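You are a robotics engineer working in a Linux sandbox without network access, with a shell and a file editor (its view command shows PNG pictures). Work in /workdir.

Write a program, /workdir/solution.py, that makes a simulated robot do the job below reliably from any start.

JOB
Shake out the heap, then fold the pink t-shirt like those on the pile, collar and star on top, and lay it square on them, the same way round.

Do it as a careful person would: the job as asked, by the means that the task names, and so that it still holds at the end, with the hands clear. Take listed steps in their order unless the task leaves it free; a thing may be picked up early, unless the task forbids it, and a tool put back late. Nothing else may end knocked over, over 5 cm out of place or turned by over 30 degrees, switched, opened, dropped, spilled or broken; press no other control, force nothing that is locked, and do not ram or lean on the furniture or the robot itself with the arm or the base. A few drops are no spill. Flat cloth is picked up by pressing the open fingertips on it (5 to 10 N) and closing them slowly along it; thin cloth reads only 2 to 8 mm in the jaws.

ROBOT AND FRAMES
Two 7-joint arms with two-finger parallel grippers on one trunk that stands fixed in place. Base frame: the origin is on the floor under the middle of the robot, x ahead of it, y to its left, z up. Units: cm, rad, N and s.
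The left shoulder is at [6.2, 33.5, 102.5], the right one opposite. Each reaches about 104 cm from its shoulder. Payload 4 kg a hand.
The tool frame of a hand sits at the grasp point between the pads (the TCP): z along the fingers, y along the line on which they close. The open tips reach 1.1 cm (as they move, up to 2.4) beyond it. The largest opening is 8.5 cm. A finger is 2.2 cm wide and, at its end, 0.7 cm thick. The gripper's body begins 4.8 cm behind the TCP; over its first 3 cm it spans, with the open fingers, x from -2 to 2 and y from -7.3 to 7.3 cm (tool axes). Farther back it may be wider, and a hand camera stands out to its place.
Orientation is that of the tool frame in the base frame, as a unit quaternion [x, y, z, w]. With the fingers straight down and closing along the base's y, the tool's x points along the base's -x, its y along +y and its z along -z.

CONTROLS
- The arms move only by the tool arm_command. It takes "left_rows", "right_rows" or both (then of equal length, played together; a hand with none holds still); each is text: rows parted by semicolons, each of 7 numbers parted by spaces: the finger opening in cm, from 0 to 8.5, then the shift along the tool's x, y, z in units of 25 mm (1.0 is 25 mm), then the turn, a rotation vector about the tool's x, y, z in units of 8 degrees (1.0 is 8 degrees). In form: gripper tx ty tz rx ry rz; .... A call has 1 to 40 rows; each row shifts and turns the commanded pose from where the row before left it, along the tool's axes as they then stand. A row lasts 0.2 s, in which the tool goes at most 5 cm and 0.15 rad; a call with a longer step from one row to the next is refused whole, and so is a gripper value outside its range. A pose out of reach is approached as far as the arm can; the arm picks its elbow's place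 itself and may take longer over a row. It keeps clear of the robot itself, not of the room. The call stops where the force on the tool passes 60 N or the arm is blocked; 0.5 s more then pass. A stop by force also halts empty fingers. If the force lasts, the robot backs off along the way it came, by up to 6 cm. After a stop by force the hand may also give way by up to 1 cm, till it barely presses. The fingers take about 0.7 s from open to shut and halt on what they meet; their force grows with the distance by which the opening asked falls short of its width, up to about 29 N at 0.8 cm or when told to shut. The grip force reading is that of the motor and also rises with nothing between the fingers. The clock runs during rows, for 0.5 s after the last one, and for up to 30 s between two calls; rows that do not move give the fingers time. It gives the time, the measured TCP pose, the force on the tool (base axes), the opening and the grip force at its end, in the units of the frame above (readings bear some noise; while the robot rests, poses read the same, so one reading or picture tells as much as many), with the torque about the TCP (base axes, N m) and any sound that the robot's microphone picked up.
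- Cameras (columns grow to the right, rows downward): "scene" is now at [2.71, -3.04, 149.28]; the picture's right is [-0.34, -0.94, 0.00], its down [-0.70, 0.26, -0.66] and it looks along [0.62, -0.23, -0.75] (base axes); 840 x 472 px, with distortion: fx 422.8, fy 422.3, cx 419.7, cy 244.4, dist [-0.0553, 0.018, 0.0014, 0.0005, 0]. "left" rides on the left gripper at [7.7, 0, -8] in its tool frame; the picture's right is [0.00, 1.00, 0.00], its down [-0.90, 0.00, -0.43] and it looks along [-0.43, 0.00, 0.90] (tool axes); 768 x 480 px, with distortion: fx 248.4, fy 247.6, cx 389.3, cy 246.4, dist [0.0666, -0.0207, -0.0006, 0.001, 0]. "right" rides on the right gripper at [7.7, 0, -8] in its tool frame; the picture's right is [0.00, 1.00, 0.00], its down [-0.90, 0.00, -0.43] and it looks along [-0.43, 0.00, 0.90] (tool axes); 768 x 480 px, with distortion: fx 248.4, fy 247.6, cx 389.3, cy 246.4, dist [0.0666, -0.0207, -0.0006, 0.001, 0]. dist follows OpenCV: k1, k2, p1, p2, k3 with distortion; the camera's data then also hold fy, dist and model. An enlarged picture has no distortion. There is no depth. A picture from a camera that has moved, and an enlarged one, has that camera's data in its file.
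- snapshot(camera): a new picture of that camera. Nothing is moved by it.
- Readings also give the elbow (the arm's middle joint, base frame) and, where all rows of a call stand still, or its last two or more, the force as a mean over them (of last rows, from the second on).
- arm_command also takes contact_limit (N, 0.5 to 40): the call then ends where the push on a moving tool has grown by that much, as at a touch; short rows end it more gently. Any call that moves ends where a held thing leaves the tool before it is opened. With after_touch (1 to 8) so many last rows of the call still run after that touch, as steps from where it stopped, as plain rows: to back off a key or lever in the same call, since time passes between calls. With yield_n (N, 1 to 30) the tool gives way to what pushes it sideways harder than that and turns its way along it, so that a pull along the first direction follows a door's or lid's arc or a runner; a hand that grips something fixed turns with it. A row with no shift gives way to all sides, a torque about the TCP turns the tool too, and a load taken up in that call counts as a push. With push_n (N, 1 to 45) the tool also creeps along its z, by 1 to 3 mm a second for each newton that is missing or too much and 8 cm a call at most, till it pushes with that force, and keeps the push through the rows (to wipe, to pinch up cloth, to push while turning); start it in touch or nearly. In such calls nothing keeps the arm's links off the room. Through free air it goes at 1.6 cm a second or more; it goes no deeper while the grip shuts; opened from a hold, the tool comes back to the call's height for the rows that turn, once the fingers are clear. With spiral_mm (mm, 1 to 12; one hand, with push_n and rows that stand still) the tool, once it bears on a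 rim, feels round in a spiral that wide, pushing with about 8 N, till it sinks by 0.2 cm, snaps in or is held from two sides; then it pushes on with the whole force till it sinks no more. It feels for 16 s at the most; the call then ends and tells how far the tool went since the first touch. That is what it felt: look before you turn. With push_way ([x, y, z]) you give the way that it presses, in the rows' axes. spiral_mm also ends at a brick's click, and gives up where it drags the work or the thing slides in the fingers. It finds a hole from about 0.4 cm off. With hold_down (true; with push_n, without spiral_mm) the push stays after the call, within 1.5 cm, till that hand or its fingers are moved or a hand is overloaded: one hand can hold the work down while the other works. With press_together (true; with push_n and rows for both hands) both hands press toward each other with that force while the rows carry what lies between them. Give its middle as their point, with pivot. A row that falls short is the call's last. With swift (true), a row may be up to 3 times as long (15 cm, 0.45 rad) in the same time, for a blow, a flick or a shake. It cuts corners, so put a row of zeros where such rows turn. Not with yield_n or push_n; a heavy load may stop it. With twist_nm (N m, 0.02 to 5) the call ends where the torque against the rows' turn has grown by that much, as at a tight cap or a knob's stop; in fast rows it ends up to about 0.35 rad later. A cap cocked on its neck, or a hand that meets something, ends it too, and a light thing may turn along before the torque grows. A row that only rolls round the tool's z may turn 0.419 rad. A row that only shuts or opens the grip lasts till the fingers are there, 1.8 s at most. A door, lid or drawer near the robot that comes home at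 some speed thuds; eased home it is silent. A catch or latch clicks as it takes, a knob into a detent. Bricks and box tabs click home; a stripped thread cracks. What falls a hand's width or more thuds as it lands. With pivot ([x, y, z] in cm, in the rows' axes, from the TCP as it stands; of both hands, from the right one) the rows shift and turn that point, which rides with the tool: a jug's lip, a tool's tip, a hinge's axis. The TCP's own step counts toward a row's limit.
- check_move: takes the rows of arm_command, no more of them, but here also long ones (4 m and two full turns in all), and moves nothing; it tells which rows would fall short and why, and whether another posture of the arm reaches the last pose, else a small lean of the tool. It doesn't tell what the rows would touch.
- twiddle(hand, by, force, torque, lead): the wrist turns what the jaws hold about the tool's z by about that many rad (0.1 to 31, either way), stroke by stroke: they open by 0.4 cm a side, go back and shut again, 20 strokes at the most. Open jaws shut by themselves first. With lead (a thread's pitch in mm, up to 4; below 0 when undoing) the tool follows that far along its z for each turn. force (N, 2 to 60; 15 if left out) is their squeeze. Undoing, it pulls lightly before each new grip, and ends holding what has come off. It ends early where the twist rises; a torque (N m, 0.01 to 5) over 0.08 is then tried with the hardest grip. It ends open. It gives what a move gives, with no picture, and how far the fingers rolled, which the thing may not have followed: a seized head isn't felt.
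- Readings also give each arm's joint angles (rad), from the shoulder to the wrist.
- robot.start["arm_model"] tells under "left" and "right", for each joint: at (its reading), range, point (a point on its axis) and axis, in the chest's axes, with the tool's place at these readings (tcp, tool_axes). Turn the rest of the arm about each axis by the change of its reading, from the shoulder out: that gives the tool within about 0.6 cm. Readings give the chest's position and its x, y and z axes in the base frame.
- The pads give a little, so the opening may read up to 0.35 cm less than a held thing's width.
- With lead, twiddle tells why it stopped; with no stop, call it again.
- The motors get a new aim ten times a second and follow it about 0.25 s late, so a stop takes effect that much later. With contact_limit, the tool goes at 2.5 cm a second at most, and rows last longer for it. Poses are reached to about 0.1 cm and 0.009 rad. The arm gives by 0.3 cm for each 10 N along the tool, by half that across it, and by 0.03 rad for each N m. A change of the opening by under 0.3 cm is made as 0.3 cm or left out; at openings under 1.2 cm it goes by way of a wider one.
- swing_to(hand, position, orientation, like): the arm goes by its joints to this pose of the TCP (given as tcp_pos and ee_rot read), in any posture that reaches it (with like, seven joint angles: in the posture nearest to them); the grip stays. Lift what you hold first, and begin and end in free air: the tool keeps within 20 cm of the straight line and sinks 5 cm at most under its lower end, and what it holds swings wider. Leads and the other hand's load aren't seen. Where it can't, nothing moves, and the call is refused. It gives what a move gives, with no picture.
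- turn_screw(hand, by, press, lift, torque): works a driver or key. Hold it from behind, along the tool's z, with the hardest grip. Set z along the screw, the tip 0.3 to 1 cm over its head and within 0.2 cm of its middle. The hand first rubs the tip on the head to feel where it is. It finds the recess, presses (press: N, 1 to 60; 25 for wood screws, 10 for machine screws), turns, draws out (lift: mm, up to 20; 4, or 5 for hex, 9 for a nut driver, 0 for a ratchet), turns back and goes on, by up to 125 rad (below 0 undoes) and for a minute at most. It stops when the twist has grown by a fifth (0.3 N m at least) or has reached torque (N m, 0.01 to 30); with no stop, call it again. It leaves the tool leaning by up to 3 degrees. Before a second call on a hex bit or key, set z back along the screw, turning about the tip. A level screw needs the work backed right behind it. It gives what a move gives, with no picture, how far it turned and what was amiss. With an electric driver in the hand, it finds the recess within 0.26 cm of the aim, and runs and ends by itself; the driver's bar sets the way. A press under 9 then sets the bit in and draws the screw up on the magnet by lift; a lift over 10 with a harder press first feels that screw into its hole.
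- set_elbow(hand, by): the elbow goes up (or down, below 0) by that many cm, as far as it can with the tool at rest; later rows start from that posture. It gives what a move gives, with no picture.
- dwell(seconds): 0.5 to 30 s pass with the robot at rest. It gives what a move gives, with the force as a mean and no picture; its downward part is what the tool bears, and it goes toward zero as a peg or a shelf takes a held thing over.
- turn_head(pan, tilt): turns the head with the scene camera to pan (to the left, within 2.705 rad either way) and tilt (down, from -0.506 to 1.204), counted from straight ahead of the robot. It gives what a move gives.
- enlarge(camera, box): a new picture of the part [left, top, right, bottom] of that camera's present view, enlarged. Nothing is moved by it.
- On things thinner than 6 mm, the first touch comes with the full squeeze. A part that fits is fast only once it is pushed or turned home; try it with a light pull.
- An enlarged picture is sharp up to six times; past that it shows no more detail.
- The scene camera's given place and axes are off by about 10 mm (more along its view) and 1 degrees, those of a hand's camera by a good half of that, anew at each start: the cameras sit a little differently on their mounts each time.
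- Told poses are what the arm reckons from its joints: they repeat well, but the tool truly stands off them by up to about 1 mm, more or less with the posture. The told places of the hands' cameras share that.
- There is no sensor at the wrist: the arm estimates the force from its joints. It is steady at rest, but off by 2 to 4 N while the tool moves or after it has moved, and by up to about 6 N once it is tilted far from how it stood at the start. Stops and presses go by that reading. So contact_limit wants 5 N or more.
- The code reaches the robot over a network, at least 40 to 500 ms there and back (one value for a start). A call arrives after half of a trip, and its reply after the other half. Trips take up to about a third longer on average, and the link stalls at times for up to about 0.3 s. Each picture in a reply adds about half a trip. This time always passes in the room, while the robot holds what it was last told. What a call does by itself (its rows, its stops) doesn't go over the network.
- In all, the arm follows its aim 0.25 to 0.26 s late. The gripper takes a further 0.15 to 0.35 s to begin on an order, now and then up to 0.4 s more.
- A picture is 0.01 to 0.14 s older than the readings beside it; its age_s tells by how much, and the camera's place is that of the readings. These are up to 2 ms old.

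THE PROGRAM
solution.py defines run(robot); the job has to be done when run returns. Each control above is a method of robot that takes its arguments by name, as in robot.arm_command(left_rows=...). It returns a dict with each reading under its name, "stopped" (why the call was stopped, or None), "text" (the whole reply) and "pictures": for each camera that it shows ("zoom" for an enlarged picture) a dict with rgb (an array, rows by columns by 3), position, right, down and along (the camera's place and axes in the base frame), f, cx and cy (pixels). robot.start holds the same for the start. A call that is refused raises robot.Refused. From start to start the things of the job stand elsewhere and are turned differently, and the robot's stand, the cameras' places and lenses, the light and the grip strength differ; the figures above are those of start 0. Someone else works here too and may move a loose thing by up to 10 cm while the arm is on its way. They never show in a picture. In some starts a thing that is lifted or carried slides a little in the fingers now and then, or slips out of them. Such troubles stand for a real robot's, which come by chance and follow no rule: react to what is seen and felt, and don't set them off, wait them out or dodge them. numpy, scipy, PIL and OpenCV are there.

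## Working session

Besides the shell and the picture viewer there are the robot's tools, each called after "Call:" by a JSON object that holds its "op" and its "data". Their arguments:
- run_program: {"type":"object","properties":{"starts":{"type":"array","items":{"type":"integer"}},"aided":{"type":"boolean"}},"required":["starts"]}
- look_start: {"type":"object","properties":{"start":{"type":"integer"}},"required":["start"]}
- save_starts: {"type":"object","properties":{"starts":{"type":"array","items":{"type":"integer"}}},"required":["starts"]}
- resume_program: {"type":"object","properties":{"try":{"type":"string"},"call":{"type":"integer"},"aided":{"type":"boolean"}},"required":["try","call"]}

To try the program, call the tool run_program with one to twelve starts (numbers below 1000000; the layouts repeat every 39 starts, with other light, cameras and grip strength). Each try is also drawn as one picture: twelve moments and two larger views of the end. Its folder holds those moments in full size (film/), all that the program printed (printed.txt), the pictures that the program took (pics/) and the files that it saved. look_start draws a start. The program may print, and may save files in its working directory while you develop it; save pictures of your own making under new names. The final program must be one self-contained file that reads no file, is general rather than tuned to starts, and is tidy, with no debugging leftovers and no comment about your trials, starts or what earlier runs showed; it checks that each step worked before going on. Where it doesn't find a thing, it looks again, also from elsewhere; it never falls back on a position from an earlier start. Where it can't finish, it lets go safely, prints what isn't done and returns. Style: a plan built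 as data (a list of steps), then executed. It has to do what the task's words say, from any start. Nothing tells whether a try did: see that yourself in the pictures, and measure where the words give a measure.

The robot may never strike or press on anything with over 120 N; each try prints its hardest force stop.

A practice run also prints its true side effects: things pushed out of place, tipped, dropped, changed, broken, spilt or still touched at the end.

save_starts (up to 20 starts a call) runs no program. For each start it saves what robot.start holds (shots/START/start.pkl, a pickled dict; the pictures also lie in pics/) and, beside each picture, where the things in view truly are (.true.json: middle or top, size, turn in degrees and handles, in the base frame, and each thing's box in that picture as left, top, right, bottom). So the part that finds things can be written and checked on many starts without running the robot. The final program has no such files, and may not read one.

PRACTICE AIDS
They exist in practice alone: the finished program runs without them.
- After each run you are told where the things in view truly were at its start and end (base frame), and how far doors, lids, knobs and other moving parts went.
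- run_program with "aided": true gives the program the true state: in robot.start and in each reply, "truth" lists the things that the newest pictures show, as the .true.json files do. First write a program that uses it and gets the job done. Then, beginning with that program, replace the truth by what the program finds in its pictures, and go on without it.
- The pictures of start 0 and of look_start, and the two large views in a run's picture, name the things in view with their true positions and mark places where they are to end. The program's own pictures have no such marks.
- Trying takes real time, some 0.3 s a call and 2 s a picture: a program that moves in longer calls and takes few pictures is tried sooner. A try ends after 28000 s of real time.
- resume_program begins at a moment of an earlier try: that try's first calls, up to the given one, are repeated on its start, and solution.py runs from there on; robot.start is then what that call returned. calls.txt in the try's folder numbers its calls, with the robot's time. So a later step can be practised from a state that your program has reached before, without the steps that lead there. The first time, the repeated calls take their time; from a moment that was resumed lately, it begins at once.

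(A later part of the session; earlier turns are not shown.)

View /workdir/view/a.png

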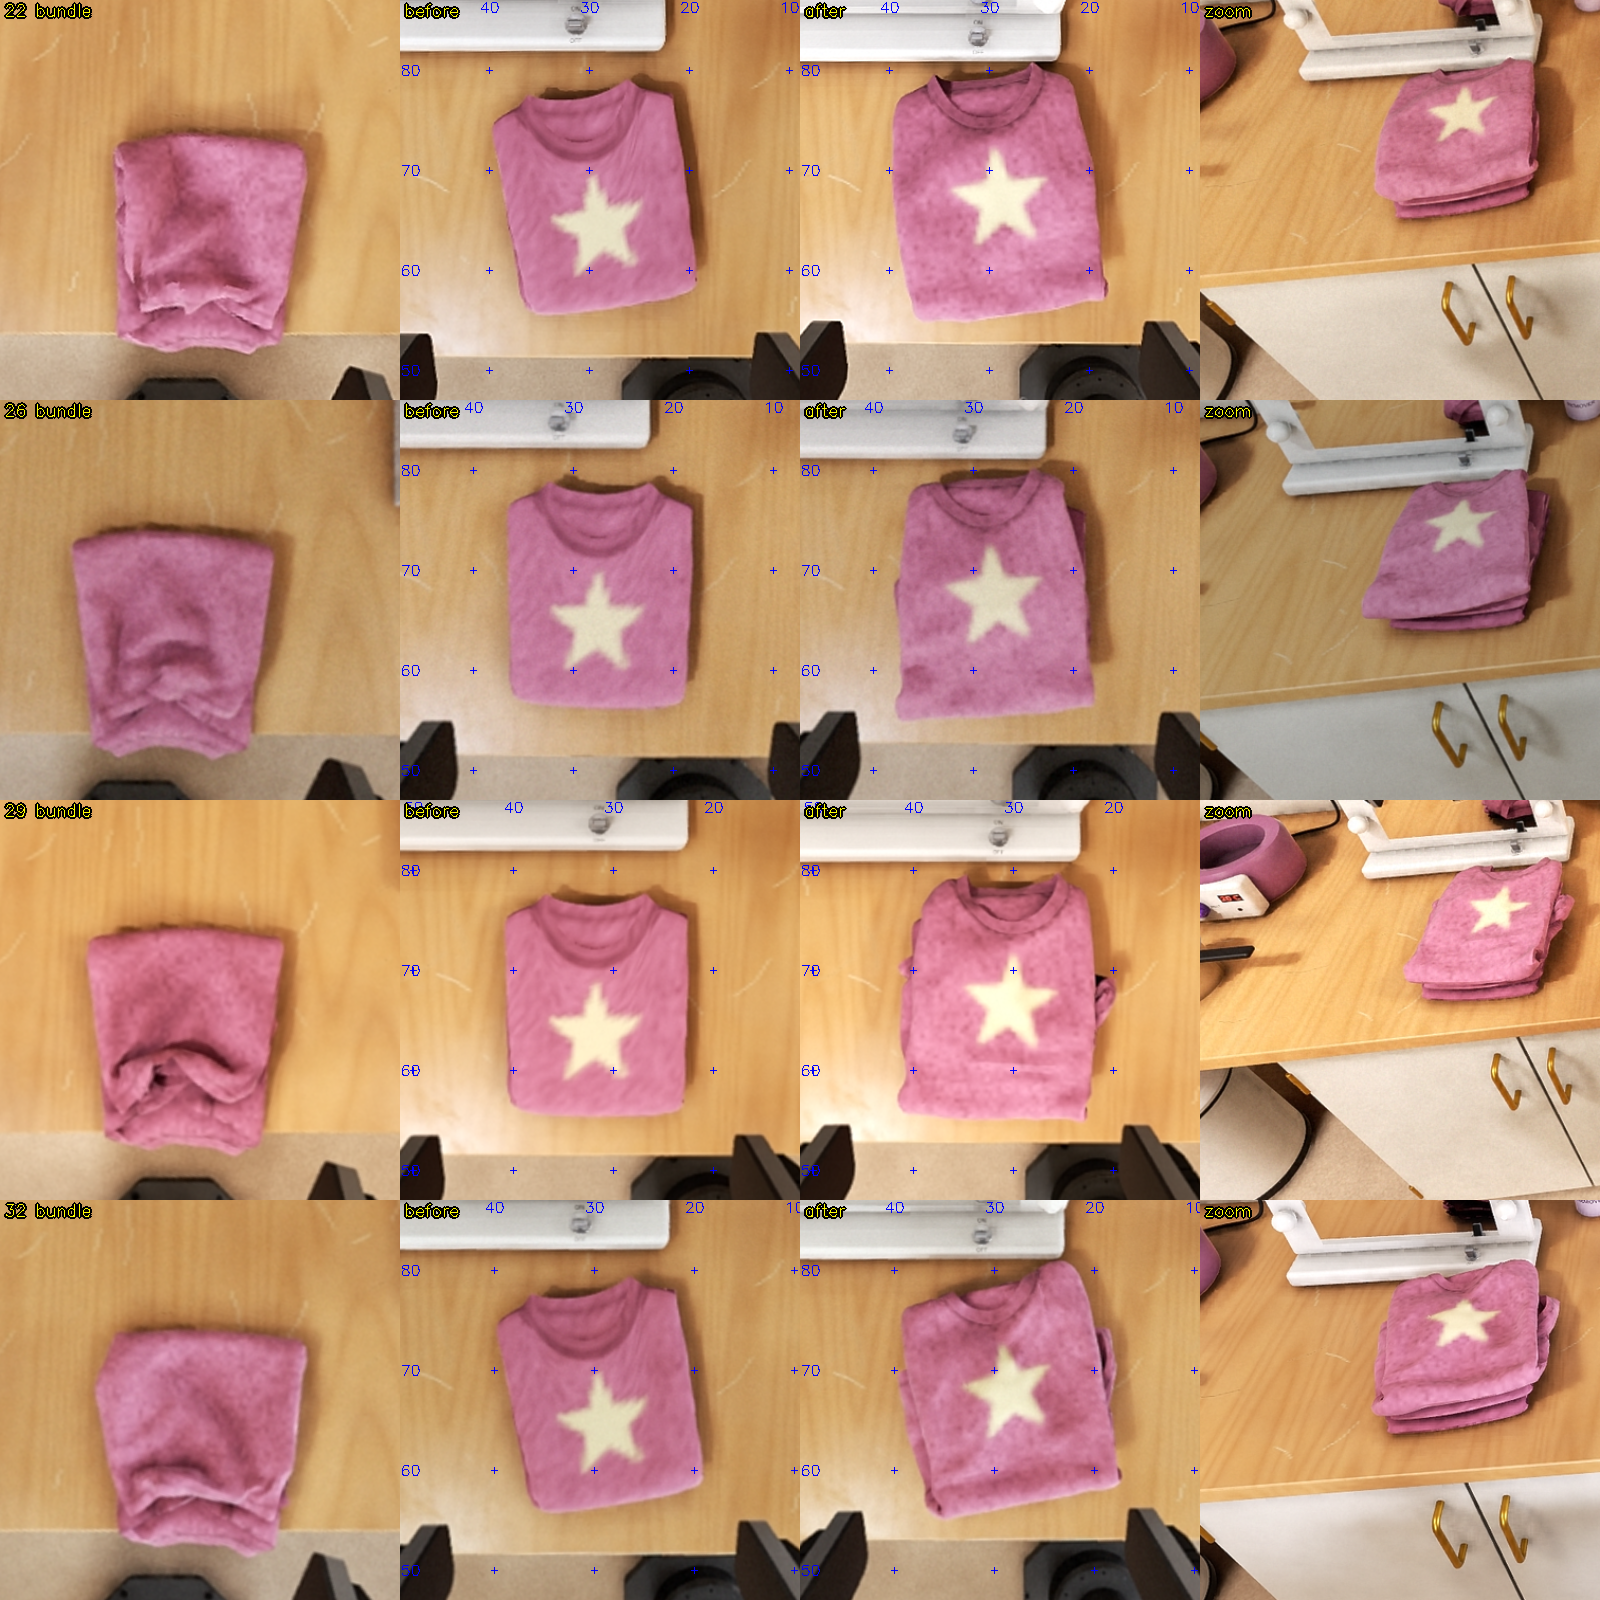

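```bash
cd /workdir; wc -l src/*.py; cat src/build.py; cat src/a_base.py
```

```text
  264 src/a_base.py
  287 src/b_see.py
    6 src/build.py
  651 src/c_job.py
 1208 total
import sys,re
s=''.join(open(f'/workdir/src/{n}.py').read() for n in ('a_base','b_see','c_job'))
if 'final' in sys.argv:
    s=''.join(l for l in s.splitlines(True) if not l.rstrip().endswith('#D'))
    s=re.sub(r'\n{4,}','\n\n\n',s); s=re.sub(r'\n\n\n(    def |    # -|    @)',r'\n\n\1',s)
open('/workdir/solution.py','w').write(s)
"""Shake out the pink t-shirt, fold it like those on the pile and lay it on them.

Lengths are in cm and angles in degrees, in the robot's base frame.
"""
import itertools
import os, time  #D
from collections import namedtuple

import cv2
import numpy as np
from scipy import ndimage, optimize
from scipy.spatial.transform import Rotation

HANDS = ("left", "right")
SIDE = {"left": 1, "right": -1}
OTHER = {"left": "right", "right": "left"}
UP = np.array([0.0, 0.0, 1.0])

# The fixed furniture: the table's top and front edge, the back of its free part,
# and the boxes (low corner, high corner) that the hands keep out of.
TABLE, FRONT, BACK = 77.0, 50.0, 93.5
EXTRACTOR = ((73.5, -58.0, TABLE), (95.0, -29.5, TABLE + 7))
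MIRROR = ((83.0, 21.0, TABLE), (105.0, 70.0, TABLE + 55))
SUNDRIES = ((BACK, -70.0, TABLE), (110.0, 70.0, TABLE + 5))

_log = open("log.txt", "w") if "runs" in os.getcwd() else None  #D
def log(*a): print(*[np.round(v, 2).tolist() if isinstance(v, (np.ndarray, float, np.floating)) else v for v in a], file=_log, flush=True)  #D
START = int(os.getcwd().split("start")[-1]) if _log else int(os.environ.get("START", 0))  #D


class Trouble(Exception):
    """A step has not had the result that it should have."""


# ---------------------------------------------------------------- geometry

def unit(vector):
    return np.asarray(vector, float) / max(np.linalg.norm(vector), 1e-9)


def way(angle):
    return np.array([np.cos(np.radians(angle)), np.sin(np.radians(angle))])


def bearing(vector):
    return float(np.degrees(np.arctan2(vector[1], vector[0])))


def wrap(angle):
    return (angle + 180) % 360 - 180


def distance(a, b):
    return np.linalg.norm(np.subtract(a, b), axis=-1)


class Frame(namedtuple("Frame", "origin angle")):
    """Axes on the table: along the angle, and to the left of it."""

    @property
    def along(self):
        return way(self.angle)

    @property
    def across(self):
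        return way(self.angle + 90)

    def place(self, points):
        return self.origin + np.asarray(points) @ np.array([self.along, self.across])

    def measure(self, points):
        return (np.asarray(points) - self.origin) @ np.array([self.along, self.across]).T


# ---------------------------------------------------------------- poses of the hands

Pose = namedtuple("Pose", "pos rot gap")
Leg = namedtuple("Leg", "poses pace")  # hand -> Pose, and the most cm in one row
FAST, BRISK, GENTLE = 12.0, 6.0, 3.0
UPPER_ARM, FOREARM, WRIST_TO_TCP, WRIST_REACH = 42.1, 31.4, 31.0, 70.5


def shoulder(hand):
    return np.array([6.2, 33.5 * SIDE[hand], 102.5])


def aimed(fingers, camera_side):
    """The tool's orientation from the way its fingers point and the side its camera is on."""
    z = unit(fingers)
    x = unit(camera_side - (camera_side @ z) * z)
    return Rotation.from_matrix(np.column_stack([x, np.cross(z, x), z]))


def slanted(heading, lean, tilt=0.0):
    """Fingers that lean from straight down towards the heading, and tilt to the left of it."""
    return np.r_[np.tan(np.radians(lean)) * way(heading) + np.tan(np.radians(tilt)) * way(heading + 90), -1]


def facing(heading, lean, tilt=0.0):
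    return aimed(slanted(heading, lean, tilt), np.r_[way(heading), 0])


def tips_at(xy, z, rot, gap=0.0):
    """The pose with the middle of the finger tips over xy and their lowest corner at z."""
    length = np.sqrt(5.7 ** 2 - (gap / 2 - 0.55) ** 2) - 3.3
    x_axis, y_axis, z_axis = rot.as_matrix().T
    drop = 1.1 * abs(x_axis[2]) + (gap / 2 + 0.7) * abs(y_axis[2])
    return Pose(np.r_[xy, z + drop] - length * z_axis, rot, gap)


def raised(pose, height):
    return pose._replace(pos=pose.pos + height * UP)


def wrist(pose):
    return pose.pos - pose.rot.apply([0, 0, WRIST_TO_TCP])


def elbow(hand, pose):
    line = wrist(pose) - shoulder(hand)
    span = min(np.linalg.norm(line), UPPER_ARM + FOREARM)
    along = (UPPER_ARM ** 2 - FOREARM ** 2 + span ** 2) / (2 * span)
    lift = np.sqrt(max(UPPER_ARM ** 2 - along ** 2, 0))
    line = unit(line)
    return shoulder(hand) + along * line + lift * unit(UP - line[2] * line)


def in_reach(hand, pose):
    return distance(wrist(pose), shoulder(hand)) < WRIST_REACH


def reaching(hand, xy, z, fingers, camera_side, gap=0.0):
    """Like tips_at, but the fingers swing away from the shoulder as far as reach demands."""
    outward = unit(np.r_[xy, z] - shoulder(hand))
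    for share in np.arange(0, 4, 0.04):
        pose = tips_at(xy, z, aimed(unit(fingers) + share * outward, camera_side), gap)
        if in_reach(hand, pose):
            break
    return pose


def carrying(hand, xy, z, heading, lean, tilt=0.0):
    return reaching(hand, xy, z, slanted(heading, lean, tilt), np.r_[way(heading), 0])


# Balls (x, y, z, radius) in the tool's frame that cover the gripper, its camera and the wrist.
HAND_BALLS = np.array([(0, -2, -1, 1.6), (0, 2, -1, 1.6), (0, -4, -6, 2.4), (0, 4, -6, 2.4), (7.7, -3, -9.5, 2.3),
                       (7.7, 3, -9.5, 2.3), *((0, 0, -back, 4.7) for back in (11, 16, 21, 26, 31))])


def balls(hand, pose):
    centres = np.vstack([pose.pos + pose.rot.apply(HAND_BALLS[:, :3]), np.linspace(wrist(pose), elbow(hand, pose), 7)])
    return centres, np.r_[HAND_BALLS[:, 3], np.full(7, 5.2)]


def gap_between(first, second):
    return (distance(first[0][:, None], second[0]) - first[1][:, None] - second[1]).min()


def gap_to_boxes(body, boxes):
    centres, radii = body
    return min((distance(centres, np.clip(centres, low, high)) - radii).min() for low, high in boxes)


def between(start, end, share):
    turn = (start.rot.inv() * end.rot).as_rotvec()
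    return Pose(start.pos + share * (end.pos - start.pos), start.rot * Rotation.from_rotvec(share * turn), end.gap)


def clearance(start, legs):
    """The least distance between the two arms on their way through the legs."""
    least = np.inf
    for leg in legs:
        end = {**start, **leg.poses}
        for share in np.linspace(0.125, 1, 8):
            least = min(least, gap_between(*(balls(h, between(start[h], end[h], share)) for h in HANDS)))
        start = end
    return least


class Arms:
    """Plays legs of motion, and keeps track of the poses that the robot was told."""

    def __init__(self, robot):
        self.robot = robot
        self.reading = robot.start
        self.told = {hand: self.measured(hand, min(robot.start[hand + "_finger_gap"], 8.5)) for hand in HANDS}
        self.count = 0  #D

    def call(self, control, **arguments):
        began = time.time()  #D
        reply = getattr(self.robot, control)(**arguments)
        if "left_tcp_pos" in reply:
            self.reading = reply
        self.count += 1  #D
        for q in (reply.get("truth") or []) if reply.get("pictures") else []:  #D
            if q["name"] == "pink t-shirt": log("  T", self.count, arguments.get("camera"), q["own_corners"], q["neck"], q["lies_open"], q["top_z"], {k: v for k, v in q.items() if k not in ("name", "own_corners", "neck", "lies_open", "top_z", "box", "centre")})  #D
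        if control not in ("snapshot", "enlarge"): log(f"#{self.count} t={reply.get('time_s')} n={next((len(v.split(';')) for k, v in arguments.items() if 'rows' in k), 0)} real={time.time() - began:.0f} {(reply.get('stopped') or '')[:70]}", *(f"{h[0]}:{reply.get(h + '_tcp_pos')} g{reply.get(h + '_finger_gap')} F{reply.get(h + '_contact_force')} q{reply.get(h + '_joint angles')[5:]}" for h in HANDS if h + "_rows" in arguments))  #D
        else: log("  P", self.count, control, arguments.get("camera"))  #D
        return reply

    def measured(self, hand, gap):
        return Pose(np.array(self.reading[hand + "_tcp_pos"], float), Rotation.from_quat(self.reading[hand + "_ee_rot"]), gap)

    def holding(self):
        return [hand for hand in HANDS if self.told[hand].gap == 0 and self.reading[hand + "_finger_gap"] > 0.1]

    def rows(self, leg, hands):
        goals = {hand: leg.poses.get(hand, self.told[hand]) for hand in hands}
        turns = {hand: (self.told[hand].rot.inv() * goals[hand].rot).as_rotvec() for hand in hands}
        length = max(max(distance(goals[hand].pos, self.told[hand].pos), np.linalg.norm(turns[hand]) / 0.033) for hand in hands)
        count = max(1, int(np.ceil(length / leg.pace)))
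        for index in range(count):
            row = {}
            for hand in hands:
                start, turn = self.told[hand], turns[hand] / count
                shift = (start.rot * Rotation.from_rotvec(turn * index)).inv().apply(goals[hand].pos - start.pos) / count
                row[hand] = np.r_[goals[hand].gap, shift / 2.5, np.degrees(turn) / 8]
            yield row
        self.told.update(goals)

    def play(self, legs, **options):
        """Runs the legs; False if the robot stopped on the way."""
        hands = [hand for hand in HANDS if any(hand in leg.poses for leg in legs)]
        rows = [row for leg in legs for row in self.rows(leg, hands)]
        for first in range(0, len(rows), 40):
            part = rows[first:first + 40]
            texts = {hand + "_rows": ";".join(" ".join(f"{value:.4f}" for value in row[hand]) for row in part) for hand in hands}
            swift = any(np.linalg.norm(row[hand][1:4]) > 1.99 or np.linalg.norm(row[hand][4:]) > 1.07 for row in part for hand in hands)
            reply = self.call("arm_command", **texts, **options, **({"swift": True} if swift else {}))
            if reply["stopped"]:
                break
        missed = max(distance(self.measured(hand, 0).pos, self.told[hand].pos) for hand in hands)
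        if missed > 0.7: log("   MISSED", missed, {h: np.round(self.told[h].pos, 1).tolist() for h in hands}, "" if reply["stopped"] else reply["text"][:400])  #D
        twist = max((self.measured(h, 0).rot.inv() * self.told[h].rot).magnitude() for h in hands)  #D
        if twist > 0.05: log("   TWIST", twist)  #D
        if reply["stopped"] or missed > 2.5:
            for hand in hands:
                shut = self.reading[hand + "_finger_gap"] < 2
                self.told[hand] = self.measured(hand, 0.0 if shut else min(self.reading[hand + "_finger_gap"], 8.5))
            return False
        return True

    def move(self, legs):
        if not self.play(legs):
            raise Trouble("an arm stopped on its way, or the cloth slipped")

    def swing(self, hand, pose, like):
        """Takes the hand to the pose by the arm's joints, into a posture like the given one."""
        self.call("swing_to", hand=hand, position=pose.pos.tolist(), orientation=pose.rot.as_quat().tolist(), like=like)
        log("SWING", hand, self.reading[hand + "_joint angles"], self.reading[hand + "_tcp_pos"])  #D
        self.told[hand] = self.measured(hand, self.told[hand].gap)

    def route(self, start, goals):
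        """Legs to the goals: both arms at once, or one after the other where they would meet."""
        orders = [[Leg(goals, FAST)]]
        if len(goals) == 2:
            orders += [[Leg({hand: goals[hand]}, FAST) for hand in order] for order in (HANDS, HANDS[::-1])]
        return max(orders, key=lambda legs: min(clearance(start, legs), 4.0))

    def look(self, camera):
        return self.call("snapshot", camera=camera)["pictures"][camera]
```

```bash
cd /workdir; cat src/b_see.py
```

```text
# ---------------------------------------------------------------- pictures

CELL = 0.25
GRID = np.stack(np.meshgrid(np.arange(40, 100, CELL), np.arange(-60, 60, CELL), indexing="ij"), -1)


def axes(picture):
    return np.array([picture["right"], picture["down"], picture["along"]], float).T


def remounted(picture, error):
    """The picture with its camera shifted by error[:3] and turned by error[3:] hundredths of a radian."""
    right, down, along = (axes(picture) @ Rotation.from_rotvec(error[3:] / 100).as_matrix()).T
    return dict(picture, position=picture["position"] + axes(picture) @ error[:3], right=right, down=down, along=along)


def pixels(picture, points):
    local = (points - np.asarray(picture["position"])) @ axes(picture)
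    depth = np.maximum(local[..., 2], 1e-3)
    x, y = local[..., 0] / depth, local[..., 1] / depth
    r2 = np.minimum(x * x + y * y, 4)
    k1, k2, p1, p2 = picture["dist"][:4]
    radial = 1 + k1 * r2 + k2 * r2 * r2
    column = picture["cx"] + picture["f"] * (x * radial + 2 * p1 * x * y + p2 * (r2 + 2 * x * x))
    row = picture["cy"] + picture["fy"] * (y * radial + p1 * (r2 + 2 * y * y) + 2 * p2 * x * y)
    return np.where((r2 > 3.6)[..., None], -1e4, np.stack([column, row], -1)).astype(np.float32)


def sample(picture, points):
    """The colours that the picture shows at a grid of points in space; black where it doesn't see them."""
    return cv2.remap(picture["rgb"], pixels(picture, points), None, cv2.INTER_LINEAR)


def from_above(picture, z):
    return sample(picture, np.dstack([GRID, np.full(GRID.shape[:2], z)]))


def colours(rgb):
    """Masks of the shirts' pink and of the stars' cream."""
    hue, saturation, value = cv2.split(cv2.cvtColor(cv2.GaussianBlur(rgb, (0, 0), 1).astype(np.float32) / 255, cv2.COLOR_RGB2HSV))
    hue = wrap(hue)
    return ((hue > -55) & (hue < 6) & (saturation > 0.22) & (value > 0.12),
            (hue > 22) & (hue < 80) & (saturation > 0.08) & (saturation < 0.5) & (value > 0.3))


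def morphed(mask, operation, radius):
    size = 2 * round(radius / CELL) + 1
    return cv2.morphologyEx(mask.astype(np.uint8), operation, cv2.getStructuringElement(cv2.MORPH_ELLIPSE, (size, size))) > 0


def blobs(mask, least):
    """The mask's connected parts of at least that area, the largest first."""
    labels, _ = ndimage.label(mask)
    areas = np.bincount(labels.ravel())[1:] * CELL ** 2
    return [labels == index + 1 for index in np.argsort(-areas) if areas[index] >= least]


def area(mask):
    return mask.sum() * CELL ** 2


def mount_error(pictures):
    """How a hand's camera sits off its told place, from the points that its pictures have in common."""
    found = []
    for picture in pictures:
        grey = cv2.resize(cv2.cvtColor(from_above(picture, TABLE), cv2.COLOR_RGB2GRAY), None, fx=2, fy=2, interpolation=cv2.INTER_CUBIC)
        keys, looks = cv2.SIFT_create(1500, contrastThreshold=0.015).detectAndCompute(grey, cv2.erode(np.uint8(grey > 0), np.ones((9, 9))))
        spots = GRID[0, 0] + (np.array([key.pt[::-1] for key in keys]).reshape(-1, 2) - 0.5) / 2 * CELL
        found.append(((np.c_[spots, np.full(len(spots), TABLE)] - picture["position"]) @ axes(picture), looks))
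    matches = []
    for i, j in itertools.combinations(range(len(pictures)), 2):
        if min(len(found[i][0]), len(found[j][0])) > 1:
            pairs = cv2.BFMatcher().knnMatch(found[i][1], found[j][1], k=2)
            pairs = [best for best, second in pairs if best.distance < 0.78 * second.distance]
            matches.append((i, j, found[i][0][[pair.queryIdx for pair in pairs]], found[j][0][[pair.trainIdx for pair in pairs]]))

    def misses(error):
        """By how much the two rays of each match miss each other."""
        cameras = [remounted(picture, error) for picture in pictures]
        normals = [(np.cross(a @ axes(cameras[i]).T, b @ axes(cameras[j]).T), cameras[j]["position"] - cameras[i]["position"])
                   for i, j, a, b in matches]
        return np.concatenate([[]] + [normal @ base / (np.linalg.norm(normal, axis=1) + 1e-6) for normal, base in normals])

    def residuals(error, scale):
        miss = misses(error)[near] / scale
        return np.r_[np.sign(miss) * np.sqrt(np.log1p(miss ** 2)), error[:3] / 0.5, error[3:]]

    error = np.zeros(6)
    near = abs(misses(error)) < 3
    for scale in (1.0, 0.4, 0.15):
        error = optimize.least_squares(residuals, error, args=(scale,)).x
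    log("mount", error, near.sum(), (abs(misses(error)) < 0.25).sum())  #D
    if (abs(misses(error)) < 0.25).sum() < 40:
        raise Trouble("the camera's pictures have too little in common")
    return error


def trace(corners, spacing):
    corners = np.array(corners, float)
    sides = [np.linspace(a, b, max(1, round(distance(a, b) / spacing)), endpoint=False) for a, b in zip(corners, corners[1:])]
    return np.concatenate(sides + [corners[-1:]])


def patch(downs, acrosses):
    return np.array(list(itertools.product(downs, acrosses)), float)


# Parts of a flat t-shirt, as (down from the collar, across): a stretch of its outline, points that
# lie within it, and the misfit up to which an outline counts as showing that part.
Pattern = namedtuple("Pattern", "line body limit")
LENGTH, HALF_WIDTH, COLLAR_TIPS = 44.5, 15.3, 1.0
NECKLINE = [(4.6, -13.6), (0.3, -5.2), (1.4, -2), (1.4, 2), (0.3, 5.2), (4.6, 13.6)]
HEM = Pattern(trace([(30, -HALF_WIDTH), (LENGTH, -HALF_WIDTH), (LENGTH, HALF_WIDTH), (30, HALF_WIDTH)], 1.5),
              patch((27, 32, 37, 42), (-12, -6, 0, 6, 12)), 0.55)
SLEEVE = Pattern(trace([(5.5, -15), *NECKLINE[1:], (11.5, 24.7), (19.8, 19), (18.6, 15.5), (26, 15.5)], 1.2),
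                 np.vstack([patch((7, 11), (-10, -5, 0, 5, 10)), patch((15, 19), (0, 6, 12))]), 0.5)
NECK = Pattern(trace(NECKLINE, 0.7), patch((8, 12), (-6, 0, 6)), 0.4)
TOPS = (SLEEVE, Pattern(SLEEVE.line * (1, -1), SLEEVE.body * (1, -1), SLEEVE.limit),
        Pattern(trace([(7.5, -18), *NECKLINE, (7.5, 18)], 1.0), patch((8, 12), (-12, -6, 0, 6, 12)), 0.36))


class Outline:
    """A piece of cloth as seen from above."""

    def __init__(self, pink):
        self.mask = ndimage.binary_fill_holes(pink)
        self.star = area(self.mask & ~pink) > 6
        self.points = GRID[self.mask]
        self.depths = CELL * np.where(self.mask, ndimage.distance_transform_edt(self.mask) - 0.5,
                                      0.5 - ndimage.distance_transform_edt(~self.mask))
        contour = max(cv2.findContours(self.mask.astype(np.uint8), cv2.RETR_EXTERNAL, cv2.CHAIN_APPROX_NONE)[0], key=len)
        self.rim = GRID[contour[:, 0, 1], contour[:, 0, 0]]

    def depth(self, points):
        """How far the points lie within the outline."""
        cells = np.moveaxis((np.asarray(points) - GRID[0, 0]) / CELL, -1, 0)
        return ndimage.map_coordinates(self.depths, cells, order=1, mode="nearest")

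    def edge(self, point, direction):
        """How far it is from the point to the outline, going in that direction."""
        steps = np.arange(0, 60, 0.1)
        return steps[np.argmax(self.depth(point + steps[:, None] * direction) < 0)]

    def misfits(self, pattern, trials):
        """The pattern's misfit, as a share of its limit, in each trial frame (x, y, angle in thirds)."""
        x, y, turn = np.atleast_2d(trials).T[..., None]
        cos, sin = np.cos(np.radians(3 * turn)), np.sin(np.radians(3 * turn))
        line, body = (self.depth(np.stack([x + cos * a - sin * b, y + sin * a + cos * b], -1)) for a, b in (pattern.line.T, pattern.body.T))
        return (np.minimum(abs(line), 3).mean(1) + np.clip(1 - body, 0, 3).mean(1)) / pattern.limit

    def fit(self, pattern, frame):
        """The least misfit of the pattern near that frame, and the frame that has it."""
        start = np.r_[frame.origin, frame.angle / 3]
        best = optimize.minimize(lambda trial: self.misfits(pattern, trial)[0], start, method="Nelder-Mead",
                                 options=dict(initial_simplex=start + np.eye(4, 3), xatol=0.05, fatol=0.004))
        return best.fun, Frame(best.x[:2], wrap(3 * best.x[2]))

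    def match(self, pattern):
        """Like fit, but tries the pattern all round the outline."""
        angles = np.arange(0, 360, 6.0)
        anchors = np.array([Frame(0, angle).place(pattern.line[len(pattern.line) // 2]) for angle in angles])
        trials = np.concatenate([np.c_[point - anchors, angles / 3] for point in self.rim[::5]])
        starts = []
        for trial in trials[np.argsort(self.misfits(pattern, trials))[:40]]:
            if all(distance(trial, start) > 5 for start in starts):
                starts.append(trial)
        return min((self.fit(pattern, Frame(start[:2], 3 * start[2])) for start in starts[:3]), key=lambda fit: fit[0])

    def box(self):
        """The rectangle that its sides follow: a frame in the middle that runs away from the robot, length and width."""
        slope_x, slope_y = np.gradient(ndimage.gaussian_filter(self.mask.astype(float), 1 / CELL))
        slopes = slope_x + 1j * slope_y
        frame = Frame(self.points.mean(0), np.degrees(np.angle((slopes ** 4).sum())) / 4)
        half = np.percentile(abs(frame.measure(self.points)), 95, axis=0)
        shares = np.linspace(-0.7, 0.7, 9)
        far, near = (np.median([self.edge(frame.place((0, share * half[1])), sign * frame.along) for share in shares]) for sign in (1, -1))
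        left, right = (np.median([self.edge(frame.place((share * half[0], 0)), sign * frame.across) for share in shares]) for sign in (1, -1))
        return Frame(frame.place(((far - near) / 2, (left - right) / 2)), frame.angle), far + near, left + right

    def near(self, point, depth=1.3):
        """The place nearest to the point where the fingers can press the cloth on the table."""
        places = self.points[(self.depths[self.mask] >= depth) & (self.points[:, 0] > FRONT + 2)]
        if not len(places):
            raise Trouble("no part of the shirt lies on the table")
        return places[np.argmin(distance(places, point))]

    def corner(self, point, inward):
        """The place to pinch the corner that lies about at the point."""
        close = distance(self.rim, point) < distance(self.rim, point).min() + 4
        return self.near(self.rim[close][np.argmin(self.rim[close] @ inward)] + 2.0 * inward, 1.0)

    def straight(self, first, second):
        """Whether an edge of the cloth runs along the line between two pinching places."""
        return abs(self.depth(np.linspace(first, second, 15)) - 1.2).max() < 1.5

    def tips(self):
        """The outline's corners, the sharpest first, each as a place to pinch it and the way into the cloth."""
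        cover = np.array([(distance(self.points, point) < 4.5).sum() for point in self.rim[::2]]) * CELL ** 2 / (np.pi * 4.5 ** 2)
        corners = []
        for index in np.argsort(cover):
            point = self.rim[::2][index]
            if (cover[index] < 0.38 or len(corners) < 2) and all(distance(point, other) > 6 for other in corners):
                corners.append(point)
        inwards = [unit(self.points[distance(self.points, point) < 5].mean(0) - point) for point in corners]
        return [(self.near(point + 2.2 * inward, 0.8), inward) for point, inward in zip(corners, inwards)]


# The frame has its origin in the middle of the top shirt and runs towards the collar.
Pile = namedtuple("Pile", "frame length width top star rim")


def starred_blob(picture, z):
    """The largest pink thing on the table with a star on it, and that star, as masks."""
    pink, _ = colours(from_above(picture, z))
    for blob in blobs(pink & (GRID[..., 0] < MIRROR[0][0]), 250):
        whole = ndimage.binary_fill_holes(blob)
        stars = blobs(whole & ~blob, 15)
        if stars and area(whole) > 0.85 * np.prod(cv2.minAreaRect(np.float32(GRID[whole]))[1]):
            return whole, stars[0]
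    raise Trouble("the pile is not in view")


def pile_top(first, second):
    """The height at which two pictures agree on the place of the pile's star."""
    heights = TABLE + 2, TABLE + 6
    low, high = (np.subtract(*(GRID[starred_blob(picture, z)[1]].mean(0) for picture in (first, second))) for z in heights)
    return heights[0] + (heights[1] - heights[0]) * (low @ (low - high)) / ((low - high) @ (low - high))


def find_pile(picture, top):
    """The pile, from a picture taken from above it."""
    whole, star = starred_blob(picture, top - 1)
    outline = Outline(whole)
    frame, length, width = outline.box()
    log("pile", frame.origin, frame.angle, length, width, top, "star", frame.measure(GRID[star].mean(0)), area(star))  #D
    return Pile(frame, length, width, top, GRID[star].mean(0), outline.rim)


def pile_corners(pile, margin=0.0):
    return pile.frame.place(patch((-1, 1), (-1, 1)) * (pile.length / 2 + margin, pile.width / 2 + margin))


def stacked_neatly(before, after):
    """Whether the pile has grown by a shirt that lies like the one below it, with nothing sticking out."""
    edges = abs(before.frame.measure(pile_corners(after)) - before.frame.measure(pile_corners(before))).max()
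    size = max(abs(after.length - before.length), abs(after.width - before.width))
    along, across = after.frame.measure(after.rim).T
    sticks_out = max(abs(across).max() - after.width / 2, -along.min() - after.length / 2, along.max() - after.length / 2 - COLLAR_TIPS)
    star = abs(before.frame.measure(after.star) - before.frame.measure(before.star))
    log("NEAT? rise", after.top - before.top, "edges", edges, "size", after.length - before.length, after.width - before.width, "sticks", sticks_out, "star", before.frame.measure(after.star) - before.frame.measure(before.star), "centre", before.frame.measure(after.frame.origin), "turn", after.frame.angle - before.frame.angle)  #D
    return 1.0 < after.top - before.top < 4.6 and edges < 2.3 and size < 2.3 and sticks_out < 1.4 and star[0] < 2.3 and star[1] < 1.8


def pile_shadow(pile, picture):
    """What the pile covers of the table in a picture, as a mask."""
    corners = pile_corners(pile, 1.0)
    eye = np.asarray(picture["position"])
    cast = eye[:2] + (corners - eye[:2]) * (eye[2] - TABLE) / (eye[2] - pile.top)
    cells = np.int32(np.rint((np.vstack([corners, cast]) - GRID[0, 0]) / CELL))[:, ::-1]
    return cv2.fillConvexPoly(np.zeros(GRID.shape[:2], np.uint8), cv2.convexHull(np.ascontiguousarray(cells)), 1) > 0


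def find_shirt(picture, pile, height=0.5):
    """The outline of the loose shirt, or None."""
    pink, _ = colours(from_above(picture, TABLE + height))
    x, y = GRID[..., 0], GRID[..., 1]
    pink &= ~pile_shadow(pile, picture) & (x < BACK + 2)
    pink &= ~((x > EXTRACTOR[0][0]) & (y < EXTRACTOR[1][1])) & ~((x > MIRROR[0][0]) & (y > MIRROR[0][1]))
    found = blobs(morphed(pink, cv2.MORPH_OPEN, 0.3), 100)
    return Outline(found[0]) if found else None


def hanging(picture, tips):
    """How far the cloth hangs below the finger tips (a list of points), and whether its star shows."""
    x, y, z = np.mean(tips, axis=0)
    half = np.ptp(np.array(tips)[:, 1]) / 2 + (3 if len(tips) == 2 else 12)
    ys, zs = np.meshgrid(np.arange(y - half, y + half, CELL), np.arange(z + 3, TABLE - 5, -CELL))
    pink, cream = colours(sample(picture, np.dstack([np.full_like(ys, x), ys, zs])))
    found = blobs(morphed(pink, cv2.MORPH_OPEN, 0.75), 60)
    if not found:
        return 0.0, False
    flanked = np.maximum.accumulate(found[0], axis=1) & np.maximum.accumulate(found[0][:, ::-1], axis=1)[:, ::-1]
    top = np.argmax(found[0][:, abs(ys[0] - y) < 8].mean(axis=1) > 0.5)
    star = flanked & cream & (abs(ys - y) < 8) & (zs < zs[top, 0]) & (zs > zs[found[0]].min() + 4)
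    return z - zs[found[0]].min(), bool(blobs(morphed(star, cv2.MORPH_OPEN, 0.75), 8))
```

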